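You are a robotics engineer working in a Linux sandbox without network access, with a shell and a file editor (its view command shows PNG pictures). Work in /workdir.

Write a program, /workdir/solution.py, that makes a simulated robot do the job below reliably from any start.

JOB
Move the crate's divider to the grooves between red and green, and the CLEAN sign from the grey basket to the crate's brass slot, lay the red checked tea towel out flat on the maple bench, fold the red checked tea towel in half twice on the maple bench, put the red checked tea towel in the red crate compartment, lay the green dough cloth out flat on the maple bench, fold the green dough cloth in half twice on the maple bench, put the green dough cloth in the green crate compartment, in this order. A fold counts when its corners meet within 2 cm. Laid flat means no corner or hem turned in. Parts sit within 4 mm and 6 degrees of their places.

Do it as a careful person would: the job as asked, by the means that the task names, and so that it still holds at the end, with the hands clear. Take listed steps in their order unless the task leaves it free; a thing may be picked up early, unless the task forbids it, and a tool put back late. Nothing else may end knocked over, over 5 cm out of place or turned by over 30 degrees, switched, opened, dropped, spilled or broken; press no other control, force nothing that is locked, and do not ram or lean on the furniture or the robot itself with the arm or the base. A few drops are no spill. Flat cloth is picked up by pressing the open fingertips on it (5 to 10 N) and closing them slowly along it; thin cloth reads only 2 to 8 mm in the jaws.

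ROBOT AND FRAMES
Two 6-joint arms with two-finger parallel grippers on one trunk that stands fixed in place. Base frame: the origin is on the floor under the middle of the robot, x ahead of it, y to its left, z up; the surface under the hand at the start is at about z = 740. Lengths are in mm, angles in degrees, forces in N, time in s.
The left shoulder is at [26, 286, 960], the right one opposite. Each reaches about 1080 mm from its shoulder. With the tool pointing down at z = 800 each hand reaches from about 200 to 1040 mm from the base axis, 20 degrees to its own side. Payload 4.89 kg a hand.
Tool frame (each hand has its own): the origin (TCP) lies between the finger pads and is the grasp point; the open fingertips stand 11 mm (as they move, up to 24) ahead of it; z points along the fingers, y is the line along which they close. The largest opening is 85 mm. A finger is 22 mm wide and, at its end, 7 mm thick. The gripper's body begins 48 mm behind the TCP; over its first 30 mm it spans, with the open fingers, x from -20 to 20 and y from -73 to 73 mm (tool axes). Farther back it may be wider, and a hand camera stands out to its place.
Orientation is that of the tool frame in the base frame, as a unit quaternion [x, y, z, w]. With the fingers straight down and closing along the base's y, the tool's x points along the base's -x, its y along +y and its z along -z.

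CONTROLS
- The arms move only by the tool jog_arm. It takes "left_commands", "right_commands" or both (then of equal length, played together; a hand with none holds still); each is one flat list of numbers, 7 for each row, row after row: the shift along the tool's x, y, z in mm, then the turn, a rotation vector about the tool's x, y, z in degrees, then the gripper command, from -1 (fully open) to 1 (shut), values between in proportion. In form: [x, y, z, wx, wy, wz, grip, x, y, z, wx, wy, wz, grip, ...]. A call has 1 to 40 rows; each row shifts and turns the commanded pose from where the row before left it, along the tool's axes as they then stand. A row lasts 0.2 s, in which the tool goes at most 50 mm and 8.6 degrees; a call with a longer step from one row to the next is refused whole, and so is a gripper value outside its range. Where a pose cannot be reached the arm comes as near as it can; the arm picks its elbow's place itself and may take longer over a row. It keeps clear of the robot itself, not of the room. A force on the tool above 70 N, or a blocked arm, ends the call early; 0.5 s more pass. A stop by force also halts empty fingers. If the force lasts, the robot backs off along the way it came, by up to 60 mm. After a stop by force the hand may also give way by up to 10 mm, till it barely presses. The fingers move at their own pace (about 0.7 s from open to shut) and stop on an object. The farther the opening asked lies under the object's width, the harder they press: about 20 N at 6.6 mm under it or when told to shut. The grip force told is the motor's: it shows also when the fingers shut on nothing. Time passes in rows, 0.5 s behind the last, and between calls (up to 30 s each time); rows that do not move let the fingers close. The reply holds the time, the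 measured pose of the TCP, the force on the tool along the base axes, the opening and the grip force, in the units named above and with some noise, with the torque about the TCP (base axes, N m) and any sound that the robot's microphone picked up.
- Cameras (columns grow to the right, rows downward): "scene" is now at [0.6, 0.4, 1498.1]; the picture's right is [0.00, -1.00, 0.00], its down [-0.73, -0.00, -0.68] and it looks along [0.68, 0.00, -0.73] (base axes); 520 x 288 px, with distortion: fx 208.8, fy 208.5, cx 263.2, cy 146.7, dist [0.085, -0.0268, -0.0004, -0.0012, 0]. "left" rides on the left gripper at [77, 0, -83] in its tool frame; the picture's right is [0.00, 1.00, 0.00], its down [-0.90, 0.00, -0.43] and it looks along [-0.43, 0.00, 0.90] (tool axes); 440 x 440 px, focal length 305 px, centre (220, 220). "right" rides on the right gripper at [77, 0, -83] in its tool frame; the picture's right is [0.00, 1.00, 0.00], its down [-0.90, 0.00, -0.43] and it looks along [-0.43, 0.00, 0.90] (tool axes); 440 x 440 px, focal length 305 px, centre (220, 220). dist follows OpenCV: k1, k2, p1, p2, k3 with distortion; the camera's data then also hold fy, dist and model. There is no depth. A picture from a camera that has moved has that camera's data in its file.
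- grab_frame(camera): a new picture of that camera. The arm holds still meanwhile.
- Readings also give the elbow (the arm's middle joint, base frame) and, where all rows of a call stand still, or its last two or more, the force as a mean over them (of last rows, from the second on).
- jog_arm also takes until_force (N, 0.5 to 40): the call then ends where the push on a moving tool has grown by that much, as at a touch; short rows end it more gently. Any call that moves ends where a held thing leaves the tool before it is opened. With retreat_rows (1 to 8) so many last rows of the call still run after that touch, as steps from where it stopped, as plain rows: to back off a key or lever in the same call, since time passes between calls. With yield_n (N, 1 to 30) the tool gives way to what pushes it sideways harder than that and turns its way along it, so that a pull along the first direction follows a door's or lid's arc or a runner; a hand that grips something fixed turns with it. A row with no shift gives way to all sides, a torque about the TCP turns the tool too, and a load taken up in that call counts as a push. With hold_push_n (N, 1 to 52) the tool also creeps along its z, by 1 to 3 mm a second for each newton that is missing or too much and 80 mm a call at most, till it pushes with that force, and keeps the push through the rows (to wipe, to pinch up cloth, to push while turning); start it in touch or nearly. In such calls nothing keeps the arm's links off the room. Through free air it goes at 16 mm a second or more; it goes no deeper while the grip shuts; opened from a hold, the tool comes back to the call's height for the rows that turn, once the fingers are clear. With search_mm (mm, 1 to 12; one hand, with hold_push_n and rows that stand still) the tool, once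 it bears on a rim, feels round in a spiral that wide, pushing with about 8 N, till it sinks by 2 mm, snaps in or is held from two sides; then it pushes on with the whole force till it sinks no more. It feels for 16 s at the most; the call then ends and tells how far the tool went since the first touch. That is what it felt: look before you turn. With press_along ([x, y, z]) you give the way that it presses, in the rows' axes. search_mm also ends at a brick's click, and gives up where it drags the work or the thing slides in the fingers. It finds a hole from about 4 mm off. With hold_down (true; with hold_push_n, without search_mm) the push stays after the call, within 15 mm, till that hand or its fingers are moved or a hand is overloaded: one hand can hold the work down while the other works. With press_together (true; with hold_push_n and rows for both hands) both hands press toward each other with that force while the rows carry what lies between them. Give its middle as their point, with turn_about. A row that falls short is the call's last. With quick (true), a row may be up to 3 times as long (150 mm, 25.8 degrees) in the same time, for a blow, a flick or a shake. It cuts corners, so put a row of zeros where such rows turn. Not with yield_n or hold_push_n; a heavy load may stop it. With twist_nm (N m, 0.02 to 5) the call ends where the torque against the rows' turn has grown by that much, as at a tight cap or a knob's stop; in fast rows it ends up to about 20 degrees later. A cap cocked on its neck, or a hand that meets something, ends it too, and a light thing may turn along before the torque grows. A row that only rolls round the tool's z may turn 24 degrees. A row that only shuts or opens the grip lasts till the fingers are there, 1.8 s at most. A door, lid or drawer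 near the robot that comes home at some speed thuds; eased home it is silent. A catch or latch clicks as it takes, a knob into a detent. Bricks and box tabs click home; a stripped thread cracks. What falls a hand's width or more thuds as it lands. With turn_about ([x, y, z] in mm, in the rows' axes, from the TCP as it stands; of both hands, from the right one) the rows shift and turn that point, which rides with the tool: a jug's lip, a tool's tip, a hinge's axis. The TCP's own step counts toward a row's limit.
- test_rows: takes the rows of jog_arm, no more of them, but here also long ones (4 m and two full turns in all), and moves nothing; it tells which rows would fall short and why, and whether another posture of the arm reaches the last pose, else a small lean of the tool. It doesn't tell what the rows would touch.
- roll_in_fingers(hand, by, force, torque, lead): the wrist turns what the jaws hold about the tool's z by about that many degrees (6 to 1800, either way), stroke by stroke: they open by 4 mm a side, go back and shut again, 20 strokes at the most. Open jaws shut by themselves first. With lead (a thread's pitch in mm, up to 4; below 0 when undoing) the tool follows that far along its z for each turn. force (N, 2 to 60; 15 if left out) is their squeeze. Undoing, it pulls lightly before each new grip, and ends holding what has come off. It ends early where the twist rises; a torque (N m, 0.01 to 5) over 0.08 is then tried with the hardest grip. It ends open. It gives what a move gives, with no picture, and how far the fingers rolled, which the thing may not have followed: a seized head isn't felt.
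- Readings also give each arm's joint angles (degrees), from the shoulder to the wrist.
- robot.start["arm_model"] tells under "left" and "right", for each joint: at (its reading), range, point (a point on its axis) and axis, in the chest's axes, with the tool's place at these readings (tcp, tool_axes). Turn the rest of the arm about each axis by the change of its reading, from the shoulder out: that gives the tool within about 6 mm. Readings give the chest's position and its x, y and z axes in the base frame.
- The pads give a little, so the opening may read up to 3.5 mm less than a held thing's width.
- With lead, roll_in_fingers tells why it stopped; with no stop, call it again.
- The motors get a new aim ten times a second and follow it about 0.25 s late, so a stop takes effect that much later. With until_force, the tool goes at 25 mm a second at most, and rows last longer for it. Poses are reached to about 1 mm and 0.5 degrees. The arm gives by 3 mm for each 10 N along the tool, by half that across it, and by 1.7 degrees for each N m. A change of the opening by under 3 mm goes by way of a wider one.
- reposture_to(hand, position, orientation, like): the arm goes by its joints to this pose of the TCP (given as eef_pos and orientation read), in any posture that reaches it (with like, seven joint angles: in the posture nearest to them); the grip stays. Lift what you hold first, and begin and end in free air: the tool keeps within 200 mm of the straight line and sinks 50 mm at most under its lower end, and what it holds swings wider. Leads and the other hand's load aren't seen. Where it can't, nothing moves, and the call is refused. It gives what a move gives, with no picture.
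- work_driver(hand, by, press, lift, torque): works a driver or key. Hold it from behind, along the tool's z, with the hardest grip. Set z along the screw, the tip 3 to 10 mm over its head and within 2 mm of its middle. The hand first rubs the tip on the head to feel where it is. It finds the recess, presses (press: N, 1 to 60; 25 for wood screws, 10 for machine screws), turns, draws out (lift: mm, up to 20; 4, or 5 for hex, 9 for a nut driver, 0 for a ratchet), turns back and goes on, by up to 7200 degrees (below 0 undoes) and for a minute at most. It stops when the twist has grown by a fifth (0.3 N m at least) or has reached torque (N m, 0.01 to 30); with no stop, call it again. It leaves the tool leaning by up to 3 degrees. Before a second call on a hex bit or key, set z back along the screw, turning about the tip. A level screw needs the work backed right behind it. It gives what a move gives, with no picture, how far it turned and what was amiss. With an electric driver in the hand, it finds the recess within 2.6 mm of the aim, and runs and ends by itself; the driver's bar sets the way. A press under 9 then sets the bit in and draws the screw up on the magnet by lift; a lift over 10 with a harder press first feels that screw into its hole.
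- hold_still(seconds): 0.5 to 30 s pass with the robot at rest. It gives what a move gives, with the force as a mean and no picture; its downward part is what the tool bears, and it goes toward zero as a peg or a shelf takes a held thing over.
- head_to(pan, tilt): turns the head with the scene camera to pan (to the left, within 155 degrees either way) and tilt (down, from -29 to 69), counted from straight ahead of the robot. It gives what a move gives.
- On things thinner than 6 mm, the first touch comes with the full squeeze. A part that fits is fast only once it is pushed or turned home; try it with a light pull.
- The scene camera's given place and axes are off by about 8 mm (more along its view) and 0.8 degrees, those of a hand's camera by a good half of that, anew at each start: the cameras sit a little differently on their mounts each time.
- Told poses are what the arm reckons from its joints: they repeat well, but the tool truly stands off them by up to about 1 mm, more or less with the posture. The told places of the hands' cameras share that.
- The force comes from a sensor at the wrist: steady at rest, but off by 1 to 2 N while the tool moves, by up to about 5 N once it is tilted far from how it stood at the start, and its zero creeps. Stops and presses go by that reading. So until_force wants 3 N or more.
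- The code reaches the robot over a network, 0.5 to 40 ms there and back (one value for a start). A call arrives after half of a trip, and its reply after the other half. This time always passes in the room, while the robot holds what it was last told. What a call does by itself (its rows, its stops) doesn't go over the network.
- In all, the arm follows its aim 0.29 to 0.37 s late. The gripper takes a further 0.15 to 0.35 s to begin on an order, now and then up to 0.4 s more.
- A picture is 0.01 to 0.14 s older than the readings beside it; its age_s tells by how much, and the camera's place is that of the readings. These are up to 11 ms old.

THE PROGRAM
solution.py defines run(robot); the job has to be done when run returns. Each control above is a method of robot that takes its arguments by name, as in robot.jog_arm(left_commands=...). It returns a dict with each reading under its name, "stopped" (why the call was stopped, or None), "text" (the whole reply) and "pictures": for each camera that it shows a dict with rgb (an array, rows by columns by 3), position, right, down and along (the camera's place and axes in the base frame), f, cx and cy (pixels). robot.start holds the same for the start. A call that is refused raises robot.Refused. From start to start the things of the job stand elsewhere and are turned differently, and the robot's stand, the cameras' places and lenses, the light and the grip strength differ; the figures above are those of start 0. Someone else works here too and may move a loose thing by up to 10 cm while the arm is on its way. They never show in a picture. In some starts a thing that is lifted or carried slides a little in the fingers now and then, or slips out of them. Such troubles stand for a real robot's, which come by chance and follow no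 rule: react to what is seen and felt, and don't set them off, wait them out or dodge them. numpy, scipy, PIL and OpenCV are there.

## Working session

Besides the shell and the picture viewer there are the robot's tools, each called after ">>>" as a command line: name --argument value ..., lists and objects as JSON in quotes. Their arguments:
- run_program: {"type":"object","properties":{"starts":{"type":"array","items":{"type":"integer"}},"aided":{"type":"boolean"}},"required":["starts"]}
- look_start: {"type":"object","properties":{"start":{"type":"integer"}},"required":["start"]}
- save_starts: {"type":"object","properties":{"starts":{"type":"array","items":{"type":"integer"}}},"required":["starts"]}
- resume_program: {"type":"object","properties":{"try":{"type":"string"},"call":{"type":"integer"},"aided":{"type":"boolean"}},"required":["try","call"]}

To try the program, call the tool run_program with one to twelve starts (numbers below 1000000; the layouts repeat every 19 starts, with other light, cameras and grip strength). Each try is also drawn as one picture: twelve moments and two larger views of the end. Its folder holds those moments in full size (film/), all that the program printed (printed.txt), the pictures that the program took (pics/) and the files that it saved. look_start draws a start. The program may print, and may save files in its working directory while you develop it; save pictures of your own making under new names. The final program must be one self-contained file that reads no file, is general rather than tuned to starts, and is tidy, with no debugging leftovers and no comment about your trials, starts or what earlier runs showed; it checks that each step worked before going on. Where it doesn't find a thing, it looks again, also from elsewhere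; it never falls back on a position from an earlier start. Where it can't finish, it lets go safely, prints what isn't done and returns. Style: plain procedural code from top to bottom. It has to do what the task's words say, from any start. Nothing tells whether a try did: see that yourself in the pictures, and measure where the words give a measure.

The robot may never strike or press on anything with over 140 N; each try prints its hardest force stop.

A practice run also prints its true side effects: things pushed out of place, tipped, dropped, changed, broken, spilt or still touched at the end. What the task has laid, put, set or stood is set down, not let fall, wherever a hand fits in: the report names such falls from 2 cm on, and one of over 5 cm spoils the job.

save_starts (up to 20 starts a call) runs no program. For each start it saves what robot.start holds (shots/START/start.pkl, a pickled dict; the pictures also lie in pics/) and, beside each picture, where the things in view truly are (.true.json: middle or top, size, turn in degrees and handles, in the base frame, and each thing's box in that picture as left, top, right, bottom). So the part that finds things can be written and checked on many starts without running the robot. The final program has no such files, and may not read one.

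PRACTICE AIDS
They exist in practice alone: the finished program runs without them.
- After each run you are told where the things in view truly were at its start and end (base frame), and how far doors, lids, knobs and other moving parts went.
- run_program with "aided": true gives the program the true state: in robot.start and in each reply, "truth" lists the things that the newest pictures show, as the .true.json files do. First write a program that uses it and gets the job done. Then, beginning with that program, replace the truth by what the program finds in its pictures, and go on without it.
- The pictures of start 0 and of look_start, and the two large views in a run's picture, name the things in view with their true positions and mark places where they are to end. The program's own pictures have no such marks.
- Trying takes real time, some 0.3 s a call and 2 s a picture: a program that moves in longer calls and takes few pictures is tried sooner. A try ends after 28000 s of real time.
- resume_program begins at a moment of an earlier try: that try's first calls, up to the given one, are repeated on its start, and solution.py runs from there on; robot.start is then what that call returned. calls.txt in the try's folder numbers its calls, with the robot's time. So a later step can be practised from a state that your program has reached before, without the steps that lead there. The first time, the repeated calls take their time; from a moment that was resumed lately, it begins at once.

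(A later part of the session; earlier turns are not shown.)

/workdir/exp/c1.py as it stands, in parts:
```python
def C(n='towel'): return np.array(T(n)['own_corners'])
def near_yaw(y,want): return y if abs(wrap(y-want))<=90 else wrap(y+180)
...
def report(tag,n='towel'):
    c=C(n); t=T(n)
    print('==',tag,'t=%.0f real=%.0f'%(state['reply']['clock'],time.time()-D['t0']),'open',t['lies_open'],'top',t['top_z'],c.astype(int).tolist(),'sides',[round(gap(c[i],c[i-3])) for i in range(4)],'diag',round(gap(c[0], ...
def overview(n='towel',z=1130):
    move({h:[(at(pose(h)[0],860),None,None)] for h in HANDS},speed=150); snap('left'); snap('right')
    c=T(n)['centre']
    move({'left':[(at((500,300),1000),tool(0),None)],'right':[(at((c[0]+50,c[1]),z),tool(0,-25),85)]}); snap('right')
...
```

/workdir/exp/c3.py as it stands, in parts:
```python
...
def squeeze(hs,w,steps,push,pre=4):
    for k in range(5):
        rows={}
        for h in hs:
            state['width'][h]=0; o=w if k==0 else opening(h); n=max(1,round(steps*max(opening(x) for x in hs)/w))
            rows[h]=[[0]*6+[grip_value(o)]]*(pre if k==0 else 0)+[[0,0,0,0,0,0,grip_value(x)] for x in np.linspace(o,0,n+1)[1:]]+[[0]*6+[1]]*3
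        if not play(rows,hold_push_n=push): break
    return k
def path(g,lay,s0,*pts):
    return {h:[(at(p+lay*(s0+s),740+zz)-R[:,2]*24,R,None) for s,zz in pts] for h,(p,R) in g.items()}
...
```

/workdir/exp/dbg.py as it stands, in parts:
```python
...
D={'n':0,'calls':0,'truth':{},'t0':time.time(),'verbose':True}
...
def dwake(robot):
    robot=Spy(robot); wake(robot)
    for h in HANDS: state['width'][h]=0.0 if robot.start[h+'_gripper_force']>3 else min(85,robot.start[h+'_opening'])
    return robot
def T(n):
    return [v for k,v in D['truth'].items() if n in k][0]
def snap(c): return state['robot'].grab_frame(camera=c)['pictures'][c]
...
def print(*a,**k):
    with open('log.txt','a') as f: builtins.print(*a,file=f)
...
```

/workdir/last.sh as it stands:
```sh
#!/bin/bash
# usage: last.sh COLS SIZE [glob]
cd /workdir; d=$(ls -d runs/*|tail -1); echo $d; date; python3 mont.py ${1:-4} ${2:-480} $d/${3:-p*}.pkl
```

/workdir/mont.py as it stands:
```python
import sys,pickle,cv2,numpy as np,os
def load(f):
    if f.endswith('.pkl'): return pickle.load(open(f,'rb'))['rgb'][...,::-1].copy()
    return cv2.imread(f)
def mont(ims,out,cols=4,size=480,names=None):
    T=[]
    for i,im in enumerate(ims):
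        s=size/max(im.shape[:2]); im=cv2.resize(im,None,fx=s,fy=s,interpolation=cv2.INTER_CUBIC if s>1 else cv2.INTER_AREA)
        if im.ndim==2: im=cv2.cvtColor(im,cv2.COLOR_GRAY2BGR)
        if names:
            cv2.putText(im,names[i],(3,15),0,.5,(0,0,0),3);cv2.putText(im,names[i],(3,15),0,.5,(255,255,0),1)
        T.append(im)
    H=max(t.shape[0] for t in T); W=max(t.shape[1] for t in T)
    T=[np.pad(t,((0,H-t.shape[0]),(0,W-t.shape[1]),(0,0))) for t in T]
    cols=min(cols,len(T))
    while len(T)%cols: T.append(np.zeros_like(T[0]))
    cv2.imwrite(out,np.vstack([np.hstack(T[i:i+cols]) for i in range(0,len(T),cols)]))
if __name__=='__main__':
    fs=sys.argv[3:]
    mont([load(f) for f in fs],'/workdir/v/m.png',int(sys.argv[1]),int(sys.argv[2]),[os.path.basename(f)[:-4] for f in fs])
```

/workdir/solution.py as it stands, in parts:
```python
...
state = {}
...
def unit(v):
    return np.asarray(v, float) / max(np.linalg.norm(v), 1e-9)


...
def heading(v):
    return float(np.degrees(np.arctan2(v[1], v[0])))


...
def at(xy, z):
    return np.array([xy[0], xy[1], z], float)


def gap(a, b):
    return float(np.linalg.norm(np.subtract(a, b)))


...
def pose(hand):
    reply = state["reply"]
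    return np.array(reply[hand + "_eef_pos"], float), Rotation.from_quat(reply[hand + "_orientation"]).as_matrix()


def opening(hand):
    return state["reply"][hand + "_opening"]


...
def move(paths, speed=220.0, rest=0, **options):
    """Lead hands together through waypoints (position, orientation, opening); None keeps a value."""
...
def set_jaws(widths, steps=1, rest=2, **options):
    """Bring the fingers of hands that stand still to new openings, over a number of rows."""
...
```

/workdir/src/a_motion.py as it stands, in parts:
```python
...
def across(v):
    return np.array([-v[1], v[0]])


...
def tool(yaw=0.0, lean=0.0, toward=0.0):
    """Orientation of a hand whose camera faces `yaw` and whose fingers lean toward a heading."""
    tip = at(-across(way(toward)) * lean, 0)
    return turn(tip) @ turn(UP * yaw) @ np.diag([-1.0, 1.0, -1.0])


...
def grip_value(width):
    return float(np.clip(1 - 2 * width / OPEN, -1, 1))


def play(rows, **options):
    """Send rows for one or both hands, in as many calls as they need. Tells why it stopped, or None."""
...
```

View /workdir/v/m.png

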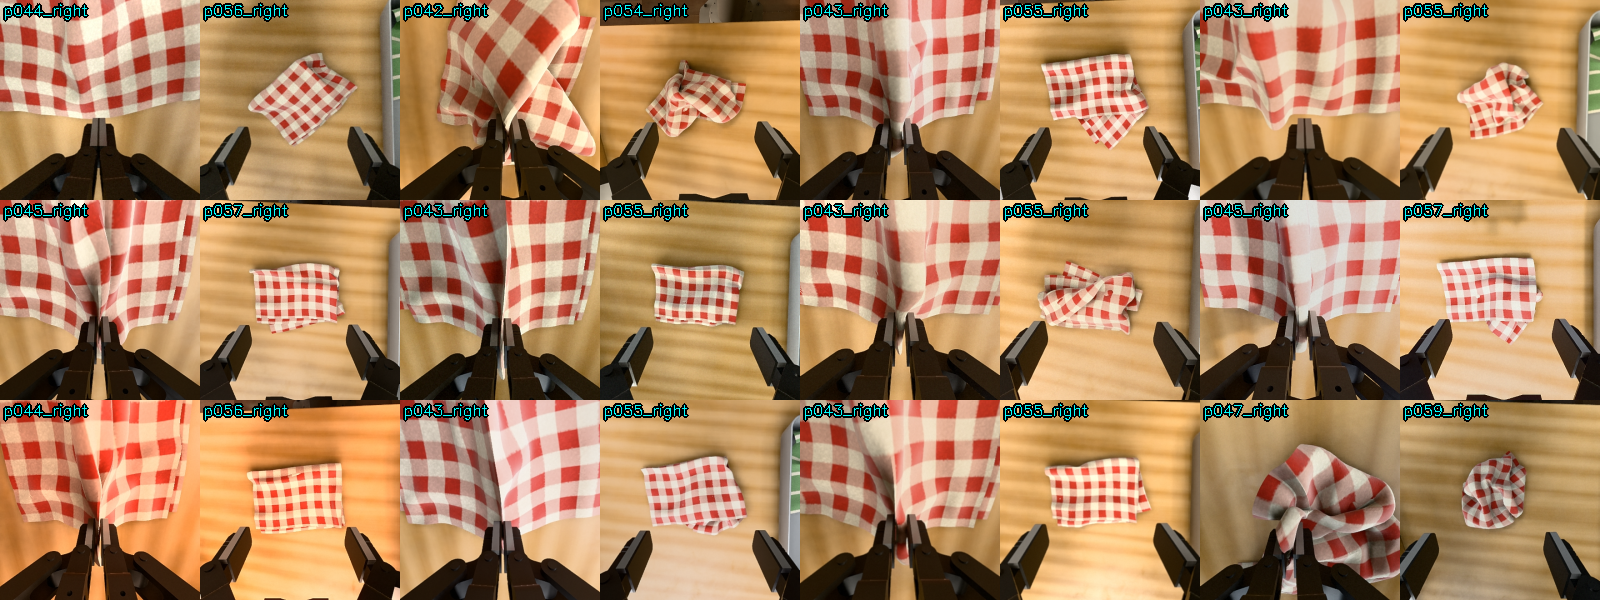

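```bash
cd /workdir
grep -h -i "force" runs/014_*/log.txt | cut -c1-220; F=""; for s in 38 76 95 133 152 190; do F="$F $(ls runs/014_start$s/p*right.pkl | tail -5 | sed -n '2p;3p') $(ls runs/014_start$s/p*left.pkl | tail -5 | sed -n '1p;3p')"; done; python3 mont.py 8 200 $F; sed -n '/fold1/,$p' runs/014_start133/log.txt | cut -c1-200 | head -12
```

```text
  #45 jog 11r 5s t=103 l [692.0, 51.4, 905.9] F[-0.5, 0.3, -0.7] o3.6 g20.2 r [704.8, -134.0, 913.3] F[0.7, -1.4, -0.1] o0.0 g16.3 stopped in row 7 (left hand): the force on the tool passed its limit a ['stops so far']
  #44 jog 11r 8s t=97 l [711.4, 42.2, 945.0] F[-0.9, -0.2, 1.0] o3.6 g11.0 r [727.2, -103.4, 940.5] F[0.5, 0.6, -0.9] o1.7 g43.7 stopped in row 8 (right hand): the force on the tool passed its limit  ['stops so far']
  #44 jog 11r 5s t=96 l [667.3, 41.8, 894.8] F[-0.9, 0.5, 0.3] o3.6 g6.7 r [683.3, -106.5, 891.6] F[0.4, -0.2, -0.6] o10.0 g28.4 stopped in row 5 (left hand): the force on the tool passed its limit a ['stops so far']
  #48 jog 11r 6s t=130 l [673.4, 51.6, 929.4] F[-0.1, 1.0, 0.2] o13.5 g1.2 r [688.0, -93.5, 926.2] F[-0.1, -1.0, -1.1] o5.7 g21.2 stopped in row 7 (left hand): the force on the tool passed its limit a ['stops so far']
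  #44 jog 11r 5s t=119 l [676.2, 41.7, 895.9] F[-0.2, 0.4, -0.2] o3.2 g15.1 r [686.4, -108.2, 893.5] F[1.3, -2.2, 0.0] o0.0 g29.7 stopped in row 6 (left hand): the force on the tool passed its limit a ['stops so far']
  #46 jog 11r 8s t=97 l [750.8, 48.2, 929.6] F[-3.2, 0.1, 2.6] o11.5 g17.5 r [767.6, -99.1, 926.9] F[0.2, -0.4, 1.7] o3.7 g21.5 stopped in row 10 (right hand): the force on the tool passed its limit ['stops so far']
  #44 jog 11r 7s t=102 l [690.4, 43.2, 915.8] F[-1.0, 0.1, -0.6] o5.7 g28.0 r [704.7, -103.1, 912.7] F[1.1, 0.0, 0.3] o3.2 g42.1 stopped in row 7 (left hand): the force on the tool passed its limit a ['stops so far']
== fold1 t=79 real=182 open 0.53 top 755.0 [[805, -132, 741], [509, -142, 742], [504, -150, 747], [797, -140, 743]] sides [296, 11, 293, 11] diag 302 288
## 72 18 16
  #38 jog 18r 3s t=83 l [644.8, 50.9, 764.1] F[-9.3, 17.3, -2.7] o72.1 g0.0 r [655.6, -129.2, 767.1] F[8.8, -17.7, 2.8] o72.9 g0.0  
  #39 jog 23r 12s t=88 l [647.2, 50.6, 764.5] F[-0.1, -0.6, 2.0] o45.1 g0.2 r [656.0, -129.4, 765.4] F[-0.6, -1.1, 1.2] o42.9 g0.1 stopped in row 10 (left hand): the held thing left the tool; the comm
  #40 jog 13r 41s t=100 l [647.7, 50.8, 766.8] F[0.5, 1.3, 8.6] o4.3 g7.5 r [656.9, -129.1, 766.8] F[0.6, -1.7, 8.6] o10.5 g37.8  
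  #41 pic left
  #42 pic right
== pinched t=100 real=239 open 0.44 top 766.0 [[786, -133, 741], [526, -131, 742], [521, -139, 745], [776, -141, 744]] sides [260, 10, 255, 13] diag 265 250
## [(4.3, 7.5), (10.5, 37.8)]
  #43 jog 3r 3s t=101 l [645.7, 51.4, 809.2] F[-6.3, 19.0, -2.4] o3.5 g4.2 r [655.4, -128.5, 811.4] F[5.8, -19.6, 1.4] o10.0 g37.2  
  #44 pic left
  #45 pic right
```

View /workdir/v/m.png

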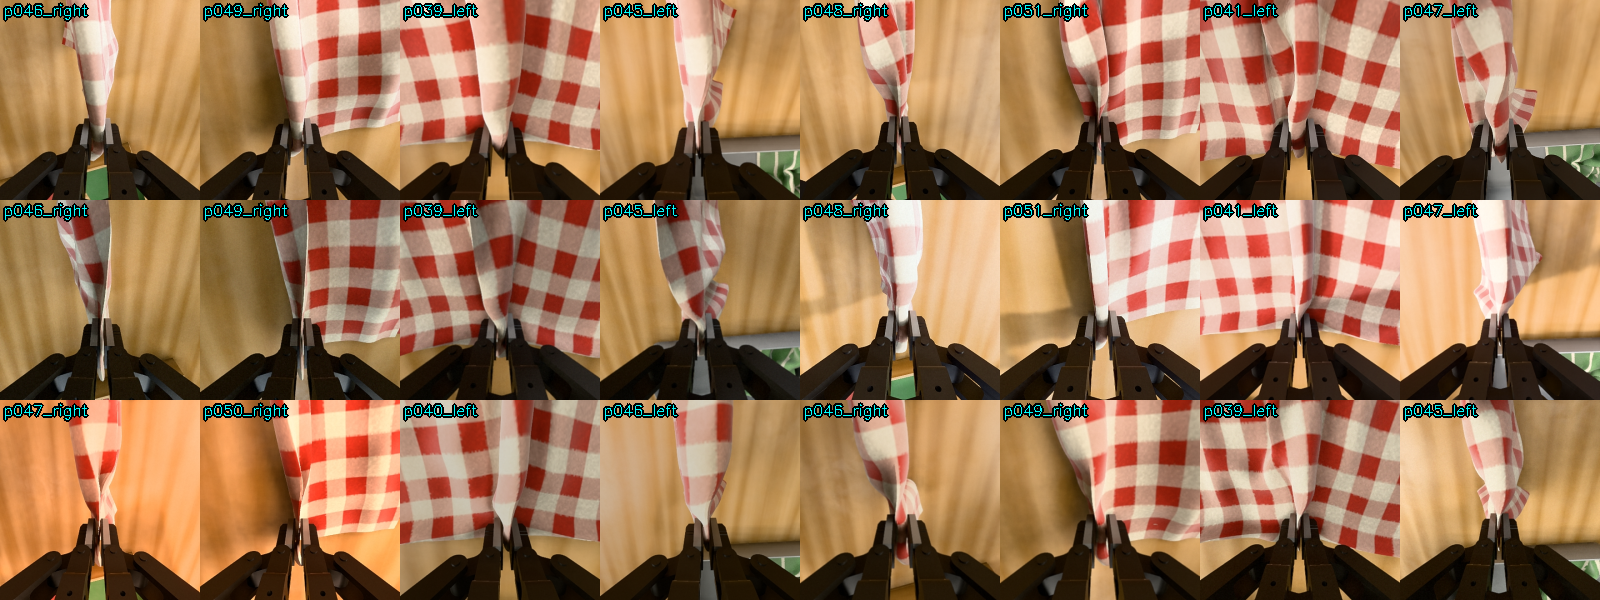

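```bash
cd /workdir
for s in 38 76 95 114 133 152 171 190; do echo S$s $(grep -h -E "^##" runs/014_start$s/log.txt); grep -h -E "^== (hang) t" runs/014_start$s/log.txt | sed -E 's/t=.*open/open/'; done; python3 -c "import mujoco; print(mujoco.__version__)"
```

```text
S38 ## 85 18 6 ## [(9.6, 19.3), (11.2, 21.9)] ## [(4.0, 21.6), (11.2, 22.0)]
== hang open 0.12 top 932.0 [[761, -53, 741], [727, -54, 741], [764, -132, 780], [799, -137, 792]] sides [34, 95, 37, 105] diag 88 121
S76 ## 72 30 6 ## [(12.9, 19.7), (3.7, 22.1)] ## [(11.5, 17.5), (3.7, 21.5)]
== hang open 0.1 top 927.0 [[779, -112, 781], [745, -86, 752], [739, -101, 758], [777, -113, 794]] sides [52, 17, 54, 13] diag 47 59
S95 ## 85 30 6 ## [(7.3, 35.1), (3.2, 41.6)] ## [(5.7, 28.0), (3.2, 42.1)]
== hang open 0.11 top 922.0 [[700, -124, 771], [710, -91, 741], [675, -117, 760], [705, -126, 786]] sides [46, 48, 41, 16] diag 28 57
S114 ## 62 18 16 ## [(3.8, 22.2), (8.4, 35.8)] ## [(3.8, 21.1), (8.0, 35.1)]
== hang open 0.26 top 861.0 [[732, -123, 741], [581, -101, 744], [604, -135, 741], [717, -141, 741]] sides [153, 41, 113, 23] diag 129 142
S133 ## 72 18 16 ## [(4.3, 7.5), (10.5, 37.8)] ## [(3.5, 5.0), (10.0, 38.0)]
== hang open 0.14 top 916.0 [[777, -46, 741], [739, -50, 742], [751, -125, 770], [799, -134, 776]] sides [38, 81, 49, 97] diag 88 109
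S152 ## 85 18 16 ## [(5.8, 3.3), (5.0, 22.6)] ## [(5.0, 2.5), (5.0, 22.8)]
== hang open 0.08 top 924.0 [[809, -128, 778], [794, -130, 777], [784, -139, 783], [815, -137, 798]] sides [15, 15, 34, 23] diag 28 31
S171 ## 62 30 16 ## [(3.6, 10.5), (2.1, 44.2)] ## [(3.6, 11.0), (1.7, 43.7)]
== hang open 0.15 top 940.0 [[722, -10, 741], [654, -40, 741], [682, -110, 784], [728, -103, 771]] sides [74, 87, 48, 98] diag 116 102
S190 ## 72 30 16 ## [(4.0, 8.2), (10.4, 28.9)] ## [(3.6, 6.7), (10.0, 28.4)]
== hang open 0.1 top 897.0 [[704, -128, 745], [654, -93, 741], [661, -109, 741], [715, -131, 767]] sides [61, 17, 64, 25] diag 47 76
3.10.0
```

```bash
cd /workdir
python3 - <<'EOF'
import pickle
s=pickle.load(open('/workdir/shots/0/start.pkl','rb'))
for c,p in s['pictures'].items(): print(c,{k:v for k,v in p.items() if k!='rgb'})
EOF
cat > src/b_vision.py <<'EOF'


# ---------------------------------------------------------------- cameras

def lens(picture):
    matrix = np.array([[picture["f"], 0, picture["cx"]], [0, picture.get("fy", picture["f"]), picture["cy"]], [0, 0, 1]])
    return matrix, np.array(picture.get("dist", np.zeros(5)), float)


def axes_of(picture):
    return np.array([picture["right"], picture["down"], picture["along"]], float).T


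def project(picture, points):
    """Pixels at which points of the base frame show; far outside the picture for those behind it."""
    seen = (np.asarray(points, float) - picture["position"]) @ axes_of(picture)
    matrix, (k1, k2, p1, p2, k3) = lens(picture)
    depth = np.maximum(seen[..., 2], 1e-3)
    x, y = seen[..., 0] / depth, seen[..., 1] / depth
    r = np.minimum(x * x + y * y, 2.6)
    swell = 1 + r * (k1 + r * (k2 + r * k3))
    x, y = x * swell + 2 * p1 * x * y + p2 * (r + 2 * x * x), y * swell + p1 * (r + 2 * y * y) + 2 * p2 * x * y
    pixels = np.stack([x * matrix[0, 0] + matrix[0, 2], y * matrix[1, 1] + matrix[1, 2]], axis=-1) - 0.5
    return np.where(seen[..., 2:] > 1, np.clip(pixels, -1e4, 1e4), -1e4)


def rays(picture, pixels):
    flat = cv2.undistortPoints(np.reshape(np.asarray(pixels, float) + 0.5, (-1, 1, 2)), *lens(picture))[:, 0]
    return np.column_stack([flat, np.ones(len(flat))]) @ axes_of(picture).T


def on_level(picture, pixels, z):
    """Places (x, y) at height z that show at these pixels."""
    out = rays(picture, pixels)
    return np.array(picture["position"][:2]) + out[:, :2] * (z - picture["position"][2]) / np.minimum(out[:, 2:], -1e-3)


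def sample(picture, points, image=None):
    """Values of the picture, or of an image made from it, at a table of points; zero outside."""
    pixels = project(picture, points).astype(np.float32)
    return cv2.remap(picture["rgb"] if image is None else image, pixels[..., 0], pixels[..., 1], cv2.INTER_LINEAR)


def grid(middle, reach, z, step):
    """Square table of level points; its rows run along x and its columns along y."""
    offsets = np.arange(-reach, reach + step / 2, step)
    x, y = np.meshgrid(middle[0] + offsets, middle[1] + offsets, indexing="ij")
    return np.stack([x, y, np.full_like(x, z)], axis=-1)
EOF
cat > lib.py <<'EOF'
import glob,pickle,sys,json,os
for f in sorted(glob.glob('/workdir/src/*.py')): exec(compile(open(f).read(),f,'exec'))
from mont import mont
np.set_printoptions(precision=1,suppress=True,linewidth=200)
def P(f): return pickle.load(open(f,'rb'))
def ortho(p,mid,reach,z=745,step=.5,lines=50):
    G=grid(mid,reach,z,step); im=sample(p,G)[::-1,::-1,::-1].copy()
    def px(q): return (int((mid[1]+reach-q[1])/step),int((mid[0]+reach-q[0])/step))
    if lines:
      for v in range(-1000,1300,lines):
        if abs(v-mid[0])<reach: y=px((v,0))[1]; cv2.line(im,(0,y),(9999,y),(255,255,0),1); cv2.putText(im,str(v),(2,y-2),0,.45,(0,0,0),1)
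        if abs(v-mid[1])<reach: x=px((0,v))[0]; cv2.line(im,(x,0),(x,9999),(255,255,0),1); cv2.putText(im,str(v),(x+2,32),0,.45,(0,0,0),1)
    for t in p.get('truth') or []:
        for i,c in enumerate(t.get('own_corners',[])): cv2.circle(im,px(c),4,(255,0,0),2); cv2.putText(im,str(i),px(c),0,.6,(255,0,0),2)
    return im,px
EOF
python3 - <<'EOF'
import os; os.chdir('/workdir')
exec(open('lib.py').read())
fs=['runs/011_start171/p031_right.pkl','runs/014_start152/p056_right.pkl']
mont([ortho(P(f),(630,-40),170,750)[0] for f in fs],'v/m.png',2,680)
EOF
```

```text
scene {'position': array([6.0000e-01, 4.0000e-01, 1.4981e+03]), 'right': array([ 0.0046, -1.    ,  0.    ]), 'down': array([-0.7344, -0.0034, -0.6787]), 'along': array([ 0.6787,  0.0031, -0.7344]), 'f': 208.8, 'cx': 263.2, 'cy': 146.7, 'fy': 208.5, 'dist': array([ 0.085 , -0.0268, -0.0004, -0.0012,  0.    ]), 'model': 'radial', 'age_s': 0.084}
right {'position': array([ 426.6, -321.1, 1123.8]), 'right': array([-1.1e-03,  1.0e+00,  2.0e-04]), 'down': array([9.032e-01, 9.000e-04, 4.291e-01]), 'along': array([ 4.291e-01,  7.000e-04, -9.032e-01]), 'f': 304.7, 'cx': 220.0, 'cy': 220.0, 'age_s': 0.088}
left {'position': array([ 551.4,  134.9, 1150.8]), 'right': array([-3.e-04,  1.e+00, -9.e-04]), 'down': array([9.032e-01, 6.000e-04, 4.293e-01]), 'along': array([ 4.293e-01, -6.000e-04, -9.032e-01]), 'f': 304.7, 'cx': 220.0, 'cy': 220.0, 'age_s': 0.087}
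```

View /workdir/v/m.png

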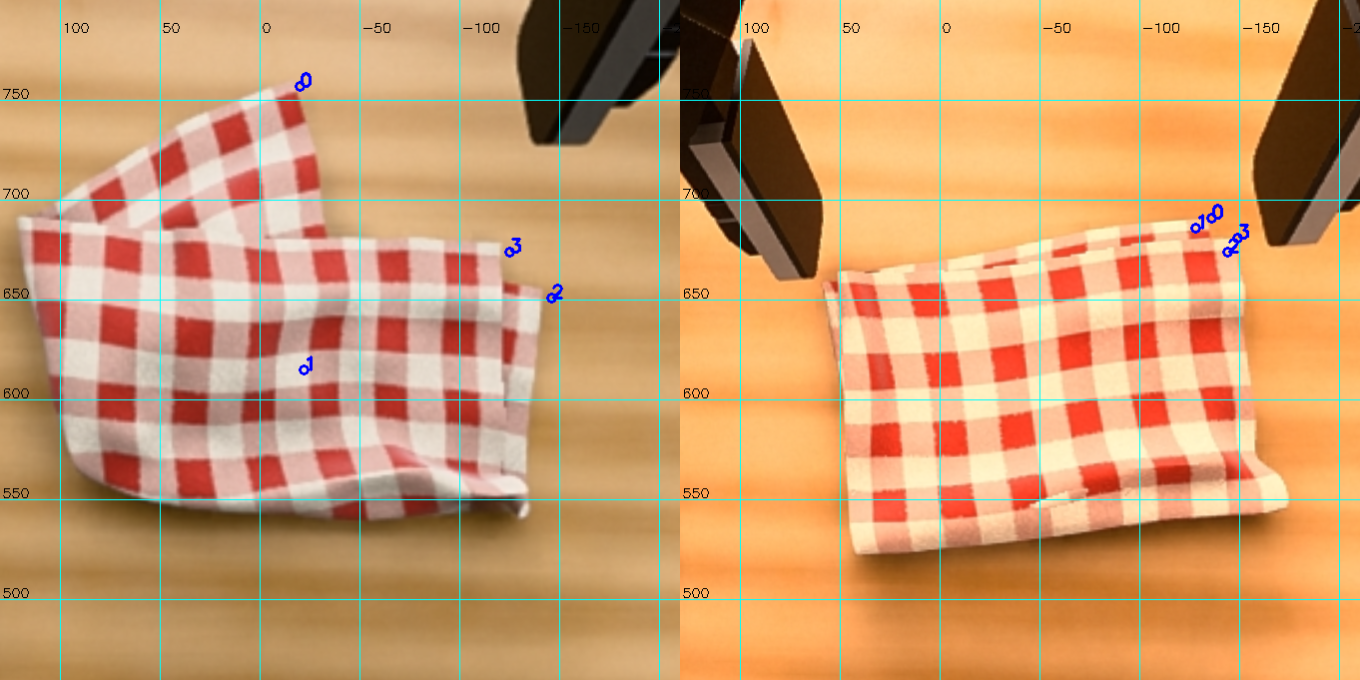

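```bash
cd /workdir
cat >> exp/c3.py <<'EOF'
def spread(n='towel'):
    c=C(n); return round(max(gap(a,b) for a in c for b in c))
def one_hand(edge,out,w,depth,L,tag,yaw=None,push=8,h='right'):
    p=edge-out*(depth-w/2); R=tool(near_yaw(heading(out)+90,20) if yaw is None else yaw); g={h:(p,R)}
    move({h:[(at(p,850),R,w),(at(p,780),R,w)]})
    squeeze([h],w,8,push); snap(h); report(tag+' pinched'); print('##',opening(h),state['reply'][h+'_gripper_force'],spread())
    move(path(g,out,0,(-20,L*.45),(-L*.5,L*.85),(-L*.9,L+15)),speed=120,rest=2); snap(h); snap('left'); report(tag+' hang'); print('##',opening(h),spread())
    move(path(g,out,-.9*L,(25,L-40),(60,L-80),(L-30,30),(L,18)),speed=120); snap('left'); report(tag+' held')
    set_jaws({h:60},rest=1); move({h:[(at(pose(h)[0],860),None,None),(at(np.array(T('towel')['centre'][:2])+(50,0),960),tool(0,-25),85)]}); snap(h); report(tag); print('##',spread())
EOF
cat > exp/e12.py <<'EOF'
def run(robot):
    robot=dwake(robot); D['verbose']=False; snap('right')
    move({'left':[(at((520,260),880),tool(-70,40,-70),85)]})
    one_hand(np.array([523.,42]),unit([-150,190]),55,52,225,'kite')
EOF
cat > mk.sh <<'EOF'
#!/bin/bash
cd /workdir; cat src/*.py exp/dbg.py exp/c1.py exp/c2.py exp/c3.py exp/$1.py > solution.py
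EOF
chmod +x mk.sh; ./mk.sh e12
```

```text
(no output)
```

>>> resume_program --try "014_start152" --call 56 --aided true

```text
start 152: the program ran to its end; ended at 132 s after 13 calls; force stops 0; side effects: none; picture: runs/015_start152/film.png
truly, at the start (base frame, mm): linen crate middle [734.0, -473.0, 765.0], turned 109.0 degrees; crate divider middle [576.0, -529.0, 779.0], turned 109.0 degrees; clean sign middle [436.0, 289.0, 781.0], turned -86.0 degrees; red checked tea towel middle [717.0, 308.0, 759.0], its own corners [[808.0, 422.0, 746.0], [613.0, 412.0, 768.0], [653.0, 195.0, 747.0], [811.0, 207.0, 749.0]], 32% lying open; maple bench top [810.0, -10.0, 740.0], turned 90.0 degrees; red crate compartment top [641.0, -506.0, 746.0], turned 109.0 degrees; green dough cloth middle [545.0, 298.0, 758.0], its own corners [[617.0, 385.0, 767.0], [445.0, 386.0, 753.0], [459.0, 193.0, 745.0], [645.0, 208.0, 745.0]], 45% lying open; green crate compartment top [827.0, -440.0, 746.0], turned 109.0 degrees; grey wash basket middle [629.0, 302.0, 767.0], turned -86.0 degrees
truly, at the end (base frame, mm): linen crate middle [734.0, -473.0, 765.0], turned 109.0 degrees; clean sign middle [436.0, 289.0, 781.0], turned -86.0 degrees; red checked tea towel middle [574.0, -11.0, 747.0], its own corners [[670.0, -85.0, 742.0], [661.0, -81.0, 741.0], [645.0, -99.0, 741.0], [646.0, -116.0, 748.0]], 27% lying open; maple bench top [810.0, -10.0, 740.0], turned 90.0 degrees; green dough cloth middle [548.0, 298.0, 758.0], its own corners [[642.0, 391.0, 745.0], [445.0, 386.0, 753.0], [460.0, 193.0, 745.0], [657.0, 210.0, 745.0]], 50% lying open; grey wash basket middle [629.0, 302.0, 767.0], turned -86.0 degrees
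```

```bash
cd /workdir && cat runs/015_start152/log.txt && ./last.sh 6 270
```

```text
== kite pinched t=120 real=321 open 0.25 top 768.0 [[678, -117, 742], [674, -111, 741], [662, -127, 741], [668, -131, 744]] sides [7, 20, 8, 17] diag 19 21
## 7.9 20.1 21
== kite hang t=125 real=337 open 0.08 top 1000.0 [[693, -122, 781], [687, -110, 785], [663, -120, 775], [679, -133, 779]] sides [14, 28, 21, 18] diag 31 25
## 5.8 31
== kite held t=128 real=360 open 0.25 top 782.0 [[670, -84, 741], [661, -80, 741], [645, -99, 741], [646, -116, 748]] sides [10, 25, 18, 41] diag 29 40
== kite t=132 real=371 open 0.27 top 773.0 [[670, -85, 742], [661, -81, 741], [645, -99, 741], [646, -116, 748]] sides [10, 24, 18, 40] diag 29 39
## 40
runs/015_start152
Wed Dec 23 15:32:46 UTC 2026
```

View /workdir/v/m.png

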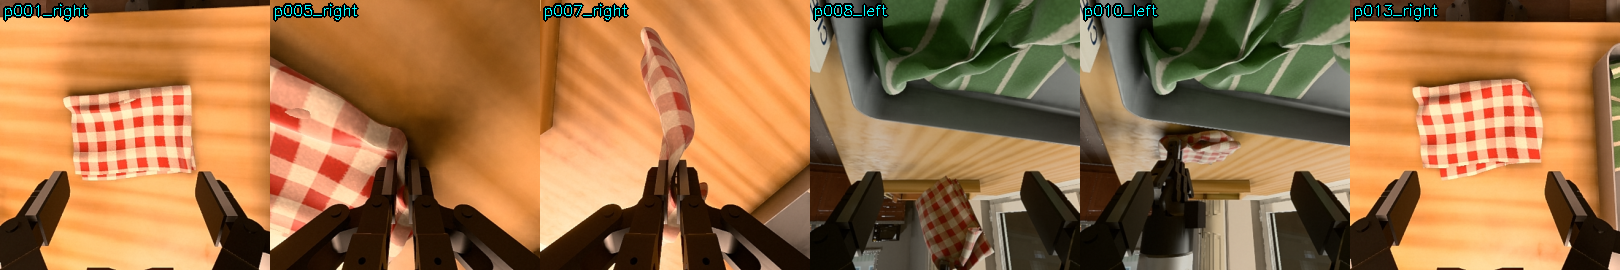

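```bash
cd /workdir && cat > exp/e12.py <<'EOF'
def run(robot):
    robot=dwake(robot); D['verbose']=False; snap('right')
    move({'left':[(at((450,180),900),tool(-50,40,-50),85)]})
    one_hand(np.array([531.,-62]),unit([-1,-.1]),55,50,140,'second crease')
EOF
./mk.sh e12
```

```text
(no output)
```

>>> resume_program --try "014_start152" --call 56 --aided true

```text
start 152: the program ran to its end; ended at 132 s after 13 calls; force stops 0; side effects: none; picture: runs/016_start152/film.png
truly, at the start (base frame, mm): linen crate middle [734.0, -473.0, 765.0], turned 109.0 degrees; crate divider middle [576.0, -529.0, 779.0], turned 109.0 degrees; clean sign middle [436.0, 289.0, 781.0], turned -86.0 degrees; red checked tea towel middle [717.0, 308.0, 759.0], its own corners [[808.0, 422.0, 746.0], [613.0, 412.0, 768.0], [653.0, 195.0, 747.0], [811.0, 207.0, 749.0]], 32% lying open; maple bench top [810.0, -10.0, 740.0], turned 90.0 degrees; red crate compartment top [641.0, -506.0, 746.0], turned 109.0 degrees; green dough cloth middle [545.0, 298.0, 758.0], its own corners [[617.0, 385.0, 767.0], [445.0, 386.0, 753.0], [459.0, 193.0, 745.0], [645.0, 208.0, 745.0]], 45% lying open; green crate compartment top [827.0, -440.0, 746.0], turned 109.0 degrees; grey wash basket middle [629.0, 302.0, 767.0], turned -86.0 degrees
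truly, at the end (base frame, mm): linen crate middle [734.0, -473.0, 765.0], turned 109.0 degrees; crate divider middle [576.0, -529.0, 779.0], turned 109.0 degrees; clean sign middle [436.0, 289.0, 781.0], turned -86.0 degrees; red checked tea towel middle [597.0, -40.0, 757.0], its own corners [[679.0, -111.0, 743.0], [685.0, -110.0, 741.0], [624.0, -131.0, 753.0], [659.0, -112.0, 744.0]], 23% lying open; maple bench top [810.0, -10.0, 740.0], turned 90.0 degrees; green dough cloth middle [548.0, 298.0, 758.0], its own corners [[642.0, 391.0, 745.0], [445.0, 386.0, 753.0], [460.0, 193.0, 745.0], [657.0, 210.0, 745.0]], 50% lying open; grey wash basket middle [629.0, 302.0, 767.0], turned -86.0 degrees
```

```bash
cd /workdir && cat > exp/e12.py <<'EOF'
def run(robot):
    robot=dwake(robot); D['verbose']=False; snap('right')
    move({'left':[(at((430,200),900),tool(-50,40,-50),85)]})
    one_hand(np.array([592.,51]),unit([-.1,1]),55,50,200,'first crease')
EOF
./mk.sh e12
```

```text
(no output)
```

>>> resume_program --try "014_start152" --call 56 --aided true

```text
start 152: the program ran to its end; ended at 131 s after 13 calls; force stops 0; side effects: none; picture: runs/017_start152/film.png
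truly, at the start (base frame, mm): linen crate middle [734.0, -473.0, 765.0], turned 109.0 degrees; crate divider middle [576.0, -529.0, 779.0], turned 109.0 degrees; clean sign middle [436.0, 289.0, 781.0], turned -86.0 degrees; red checked tea towel middle [717.0, 308.0, 759.0], its own corners [[808.0, 422.0, 746.0], [613.0, 412.0, 768.0], [653.0, 195.0, 747.0], [811.0, 207.0, 749.0]], 32% lying open; maple bench top [810.0, -10.0, 740.0], turned 90.0 degrees; red crate compartment top [641.0, -506.0, 746.0], turned 109.0 degrees; green dough cloth middle [545.0, 298.0, 758.0], its own corners [[617.0, 385.0, 767.0], [445.0, 386.0, 753.0], [459.0, 193.0, 745.0], [645.0, 208.0, 745.0]], 45% lying open; green crate compartment top [827.0, -440.0, 746.0], turned 109.0 degrees; grey wash basket middle [629.0, 302.0, 767.0], turned -86.0 degrees
truly, at the end (base frame, mm): linen crate middle [734.0, -473.0, 765.0], turned 109.0 degrees; clean sign middle [436.0, 289.0, 781.0], turned -86.0 degrees; red checked tea towel middle [588.0, -26.0, 745.0], its own corners [[683.0, -111.0, 741.0], [656.0, -118.0, 741.0], [622.0, -140.0, 741.0], [676.0, -116.0, 743.0]], 28% lying open; maple bench top [810.0, -10.0, 740.0], turned 90.0 degrees; green dough cloth middle [548.0, 298.0, 758.0], its own corners [[642.0, 391.0, 745.0], [445.0, 386.0, 753.0], [460.0, 193.0, 745.0], [657.0, 210.0, 745.0]], 50% lying open; grey wash basket middle [629.0, 302.0, 767.0], turned -86.0 degrees
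```

```bash
cd /workdir && cat runs/01[67]_start152/log.txt && python3 mont.py 5 320 $(ls runs/01[67]_start152/p*.pkl | grep -v p001)
```

```text
== second crease pinched t=121 real=16 open 0.26 top 771.0 [[686, -135, 741], [682, -127, 741], [670, -143, 741], [675, -146, 746]] sides [9, 20, 8, 16] diag 18 21
## 10.8 23.2 21
== second crease hang t=124 real=28 open 0.13 top 910.0 [[669, -119, 743], [679, -119, 741], [644, -133, 749], [710, -88, 766]] sides [10, 39, 82, 56] diag 29 50
## 10.4 82
== second crease held t=127 real=38 open 0.22 top 784.0 [[678, -111, 743], [685, -110, 741], [623, -132, 752], [649, -115, 748]] sides [7, 67, 31, 30] diag 60 37
== second crease t=132 real=48 open 0.23 top 793.0 [[679, -111, 743], [685, -110, 741], [624, -131, 753], [659, -112, 744]] sides [6, 66, 41, 20] diag 59 26
## 66
== first crease pinched t=120 real=19 open 0.24 top 786.0 [[691, -125, 741], [687, -119, 741], [674, -135, 741], [683, -134, 746]] sides [7, 21, 10, 13] diag 20 16
## 4.0 8.9 21
== first crease hang t=124 real=31 open 0.08 top 984.0 [[671, -165, 776], [661, -142, 774], [623, -144, 741], [661, -159, 778]] sides [25, 50, 55, 12] diag 63 17
## 3.6 63
== first crease held t=127 real=41 open 0.25 top 795.0 [[683, -111, 741], [656, -118, 741], [622, -140, 741], [676, -116, 743]] sides [28, 40, 59, 9] diag 68 20
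== first crease t=131 real=48 open 0.28 top 775.0 [[683, -111, 741], [656, -118, 741], [622, -140, 741], [676, -116, 743]] sides [28, 40, 59, 9] diag 68 20
## 68
```

View /workdir/v/m.png

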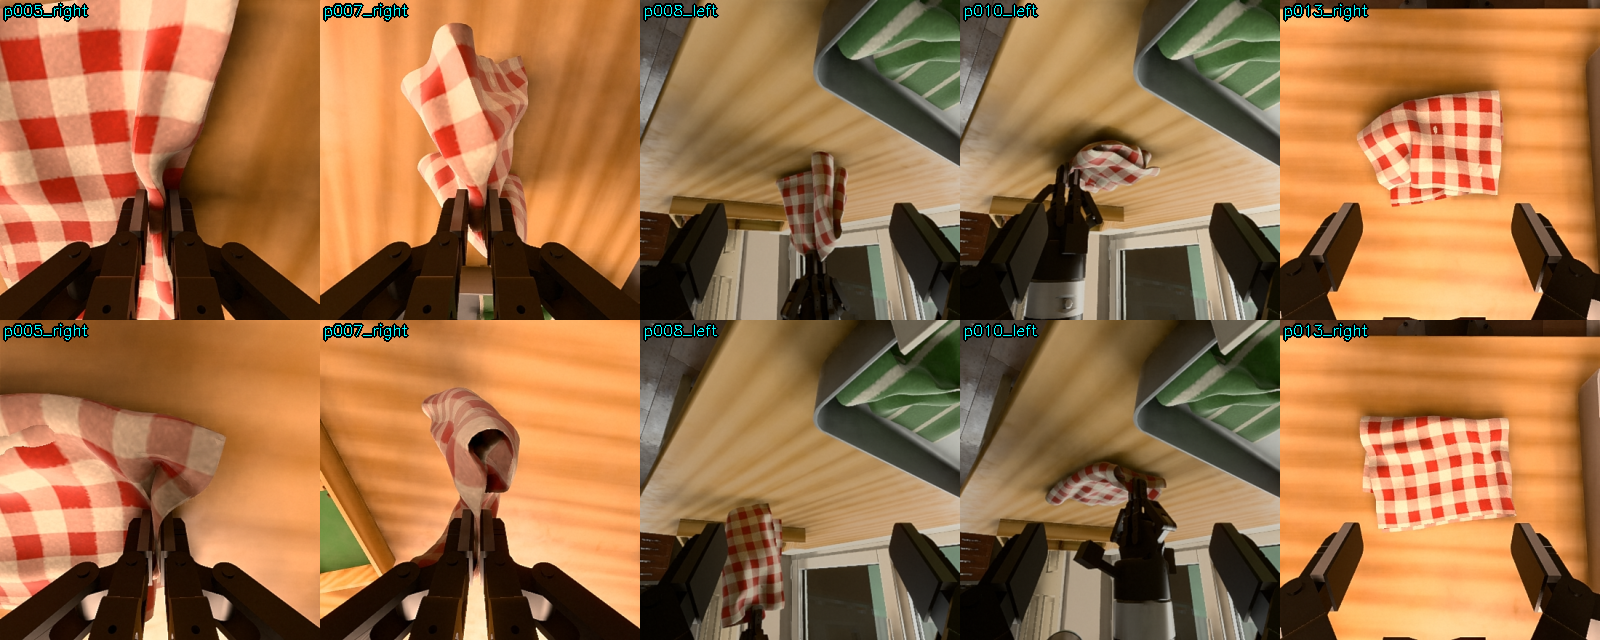

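```bash
cd /workdir
grep -B2 "== fold1" runs/014_start152/log.txt | cut -c1-170; cat >> exp/c3.py <<'EOF'
def gather(g,w0,w1,steps=6,push=7):
    for k in range(4):
        rows={}
        for h in g:
            state['width'][h]=w1; o=w0 if k==0 else opening(h); n=max(1,round(steps*(max(opening(x) for x in g)-w1)/(w0-w1)))
            rows[h]=[[0]*6+[grip_value(o)]]*(3 if k==0 else 0)+[[0,0,0,0,0,0,grip_value(x)] for x in np.linspace(o,w1,n+1)[1:]]+[[0]*6+[grip_value(w1)]]*2
        if not play(rows,hold_push_n=push): break
def tips(w): return np.interp(w,[0,30,50,70,85],[24.1,23.7,21,16.3,10.7])
def under(edge,d,R,depth,z,w):
    low=R[:,1]*(-1 if R[2,1]>0 else 1)
    return at(edge+d*depth,740+z)-low*w/2-R[:,2]*tips(w)
def clamp(h,edge,d,side,tilt=50,depth=18,w=34,z=9,look=None):
    R=tool(heading(d)+side*90,tilt,heading(d))
    move({h:[(at(pose(h)[0],815),None,None),(under(edge,d,R,-25,60,w),R,w),(under(edge,d,R,-14,z,w),R,w)]}); snap(h)
    if look: snap(look)
    move({h:[(under(edge,d,R,depth,z,w),R,w)]},speed=60); snap(h)
    if look: snap(look)
    set_jaws({h:0},steps=3,rest=3); snap(h); print('## clamped',opening(h),state['reply'][h+'_gripper_force'])
    return R
EOF
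cat > exp/e13.py <<'EOF'
def run(robot):
    robot=dwake(robot); snap('right')
    c=C()[:,:2]; a=c.mean(0); e=across(unit(c[0]+c[3]-c[1]-c[2])); lay=across(e); b=a+e*203; L=150; a=a-lay*10
    g={'left':(b-e*12,tool(heading(-e))),'right':(a+e*14,tool(heading(e)))}; W={'left':50,'right':80}
    move({h:[(at((pose(h)[0][:2]+q)/2,900),tool(0),W[h]),(at(q,850),R,None),(at(q,752+tips(W[h])),R,None)] for h,(q,R) in g.items()})
    gather(['right'],80,42); squeeze(['left'],50,6,7); report('gathered')
    R=clamp('right',a,e,-1); report('clamped')
    g['right']=((pose('right')[0]+R[:,2]*24)[:2]-e*6,R)
    move(path(g,lay,-.9*L,(L*.9,L*.6),(L*.5,L+10),(0,L+10)),speed=130,rest=2); snap('left'); snap('right'); report('hang')
    move(path(g,lay,-.9*L,(25,L-35),(60,L-80),(70,L-55),(L+10,30),(L+30,20),(L+70,20)),speed=130); snap('left'); snap('right'); report('held')
    set_jaws({'left':50,'right':18},rest=1)
    move({'right':[(pose('right')[0]-R[:,2]*35,None,None)]},speed=80); snap('right')
    overview(z=980); report('fold2'); print('##',spread())
EOF
./mk.sh e13
```

```text
  #35 jog 7r 1s t=77 l [500.4, 300.2, 999.4] F[0.1, -0.1, -0.5] o45.4 g0.1 r [702.1, -39.6, 1030.3] F[0.2, -0.8, -1.4] o85.0 g0.0  
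  #36 pic right
== fold1 t=77 real=171 open 0.52 top 757.0 [[807, -135, 741], [509, -138, 743], [506, -144, 748], [800, -138, 744]] sides [298, 8, 294, 8] diag 301 291
```

>>> resume_program --try "014_start152" --call 36 --aided true

```text
start 152: the program ran to its end; ended at 121 s after 24 calls; force stops 0; side effects: none; picture: runs/018_start152/film.png
truly, at the start (base frame, mm): linen crate middle [734.0, -473.0, 765.0], turned 109.0 degrees; crate divider middle [576.0, -529.0, 779.0], turned 109.0 degrees; clean sign middle [436.0, 289.0, 781.0], turned -86.0 degrees; red checked tea towel middle [717.0, 308.0, 759.0], its own corners [[808.0, 422.0, 746.0], [613.0, 412.0, 768.0], [653.0, 195.0, 747.0], [811.0, 207.0, 749.0]], 32% lying open; maple bench top [810.0, -10.0, 740.0], turned 90.0 degrees; red crate compartment top [641.0, -506.0, 746.0], turned 109.0 degrees; green dough cloth middle [545.0, 298.0, 758.0], its own corners [[617.0, 385.0, 767.0], [445.0, 386.0, 753.0], [459.0, 193.0, 745.0], [645.0, 208.0, 745.0]], 45% lying open; green crate compartment top [827.0, -440.0, 746.0], turned 109.0 degrees; grey wash basket middle [629.0, 302.0, 767.0], turned -86.0 degrees
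truly, at the end (base frame, mm): linen crate middle [734.0, -473.0, 765.0], turned 109.0 degrees; crate divider middle [576.0, -529.0, 779.0], turned 109.0 degrees; clean sign middle [436.0, 289.0, 781.0], turned -86.0 degrees; red checked tea towel middle [620.0, -35.0, 746.0], its own corners [[701.0, -129.0, 741.0], [727.0, -96.0, 741.0], [674.0, -139.0, 741.0], [692.0, -145.0, 742.0]], 29% lying open; maple bench top [810.0, -10.0, 740.0], turned 90.0 degrees; green dough cloth middle [548.0, 298.0, 758.0], its own corners [[642.0, 391.0, 745.0], [445.0, 386.0, 753.0], [460.0, 193.0, 745.0], [657.0, 210.0, 745.0]], 50% lying open; grey wash basket middle [629.0, 302.0, 767.0], turned -86.0 degrees
```

```bash
cd /workdir && grep -v pic runs/018_start152/log.txt | cut -c1-210 && ./last.sh 6 270
```

```text
  #2 jog 18r 4s t=82 l [651.7, 53.4, 772.2] F[0.5, 0.1, 0.2] o50.0 g0.0 r [664.4, -124.8, 765.2] F[0.3, -0.6, -0.5] o80.6 g0.1  
  #3 jog 11r 13s t=86 r [664.4, -124.3, 764.9] F[0.1, -1.1, 6.4] o39.6 g2.0  
  #4 jog 13r 12s t=90 l [652.5, 52.4, 767.2] F[1.0, 0.3, 8.3] o7.9 g22.3  
== gathered t=90 real=161 open 0.45 top 768.0 [[786, -139, 741], [529, -139, 743], [526, -145, 748], [779, -141, 744]] sides [257, 8, 253, 8] diag 260 250
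  #5 jog 16r 8s t=94 r [665.6, -159.5, 773.5] F[-0.7, -1.8, -1.5] o33.5 g0.1  
  #7 jog 3r 2s t=95 r [665.8, -127.6, 776.7] F[-1.0, -1.4, -1.2] o33.5 g0.1  
  #9 jog 6r 22s t=107 r [665.4, -127.6, 777.0] F[-0.8, -0.8, -1.6] o2.5 g4.6  
## clamped 2.5 4.6
== clamped t=107 real=195 open 0.44 top 785.0 [[782, -139, 741], [529, -139, 743], [527, -145, 747], [779, -141, 743]] sides [253, 7, 252, 4] diag 255 250
  #11 jog 13r 8s t=110 l [787.2, 53.6, 919.6] F[-0.2, -0.1, -0.2] o3.6 g23.3 r [800.7, -131.2, 915.0] F[-1.9, -0.5, -1.3] o2.5 g5.1  
== hang t=110 real=204 open 0.11 top 923.0 [[824, -141, 784], [801, -117, 749], [778, -143, 781], [846, -151, 805]] sides [48, 47, 73, 32] diag 46 79
  #14 jog 15r 10s t=114 l [567.4, 51.4, 783.4] F[0.6, -0.9, -0.1] o4.0 g22.9 r [581.1, -135.1, 775.3] F[-1.0, 0.4, -1.3] o2.5 g4.1  
== held t=114 real=215 open 0.26 top 783.0 [[701, -129, 741], [727, -96, 741], [674, -139, 741], [692, -145, 742]] sides [42, 68, 19, 18] diag 29 60
  #17 jog 2r 4s t=116 l [567.5, 51.7, 783.5] F[0.0, 0.2, 0.1] o50.4 g0.1 r [580.9, -135.1, 775.5] F[-1.3, -1.0, -1.6] o17.6 g0.0  
  #18 jog 3r 3s t=117 r [580.9, -162.4, 797.9] F[-0.8, -0.9, -1.3] o17.6 g0.1  
  #20 jog 3r 1s t=118 l [567.2, 51.9, 859.9] F[0.2, -0.1, -0.3] o50.4 g0.2 r [581.0, -162.6, 859.6] F[-1.2, -1.1, -1.8] o17.6 g0.1  
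  #23 jog 11r 2s t=121 l [499.0, 299.8, 1000.3] F[0.3, -0.3, -0.1] o50.4 g0.0 r [670.7, -35.1, 979.8] F[-0.2, -1.4, -0.9] o85.3 g0.0  
== fold2 t=121 real=226 open 0.29 top 775.0 [[701, -129, 741], [727, -96, 741], [674, -139, 741], [692, -145, 742]] sides [42, 68, 19, 18] diag 29 60
## 68
runs/018_start152
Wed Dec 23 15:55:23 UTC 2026
```

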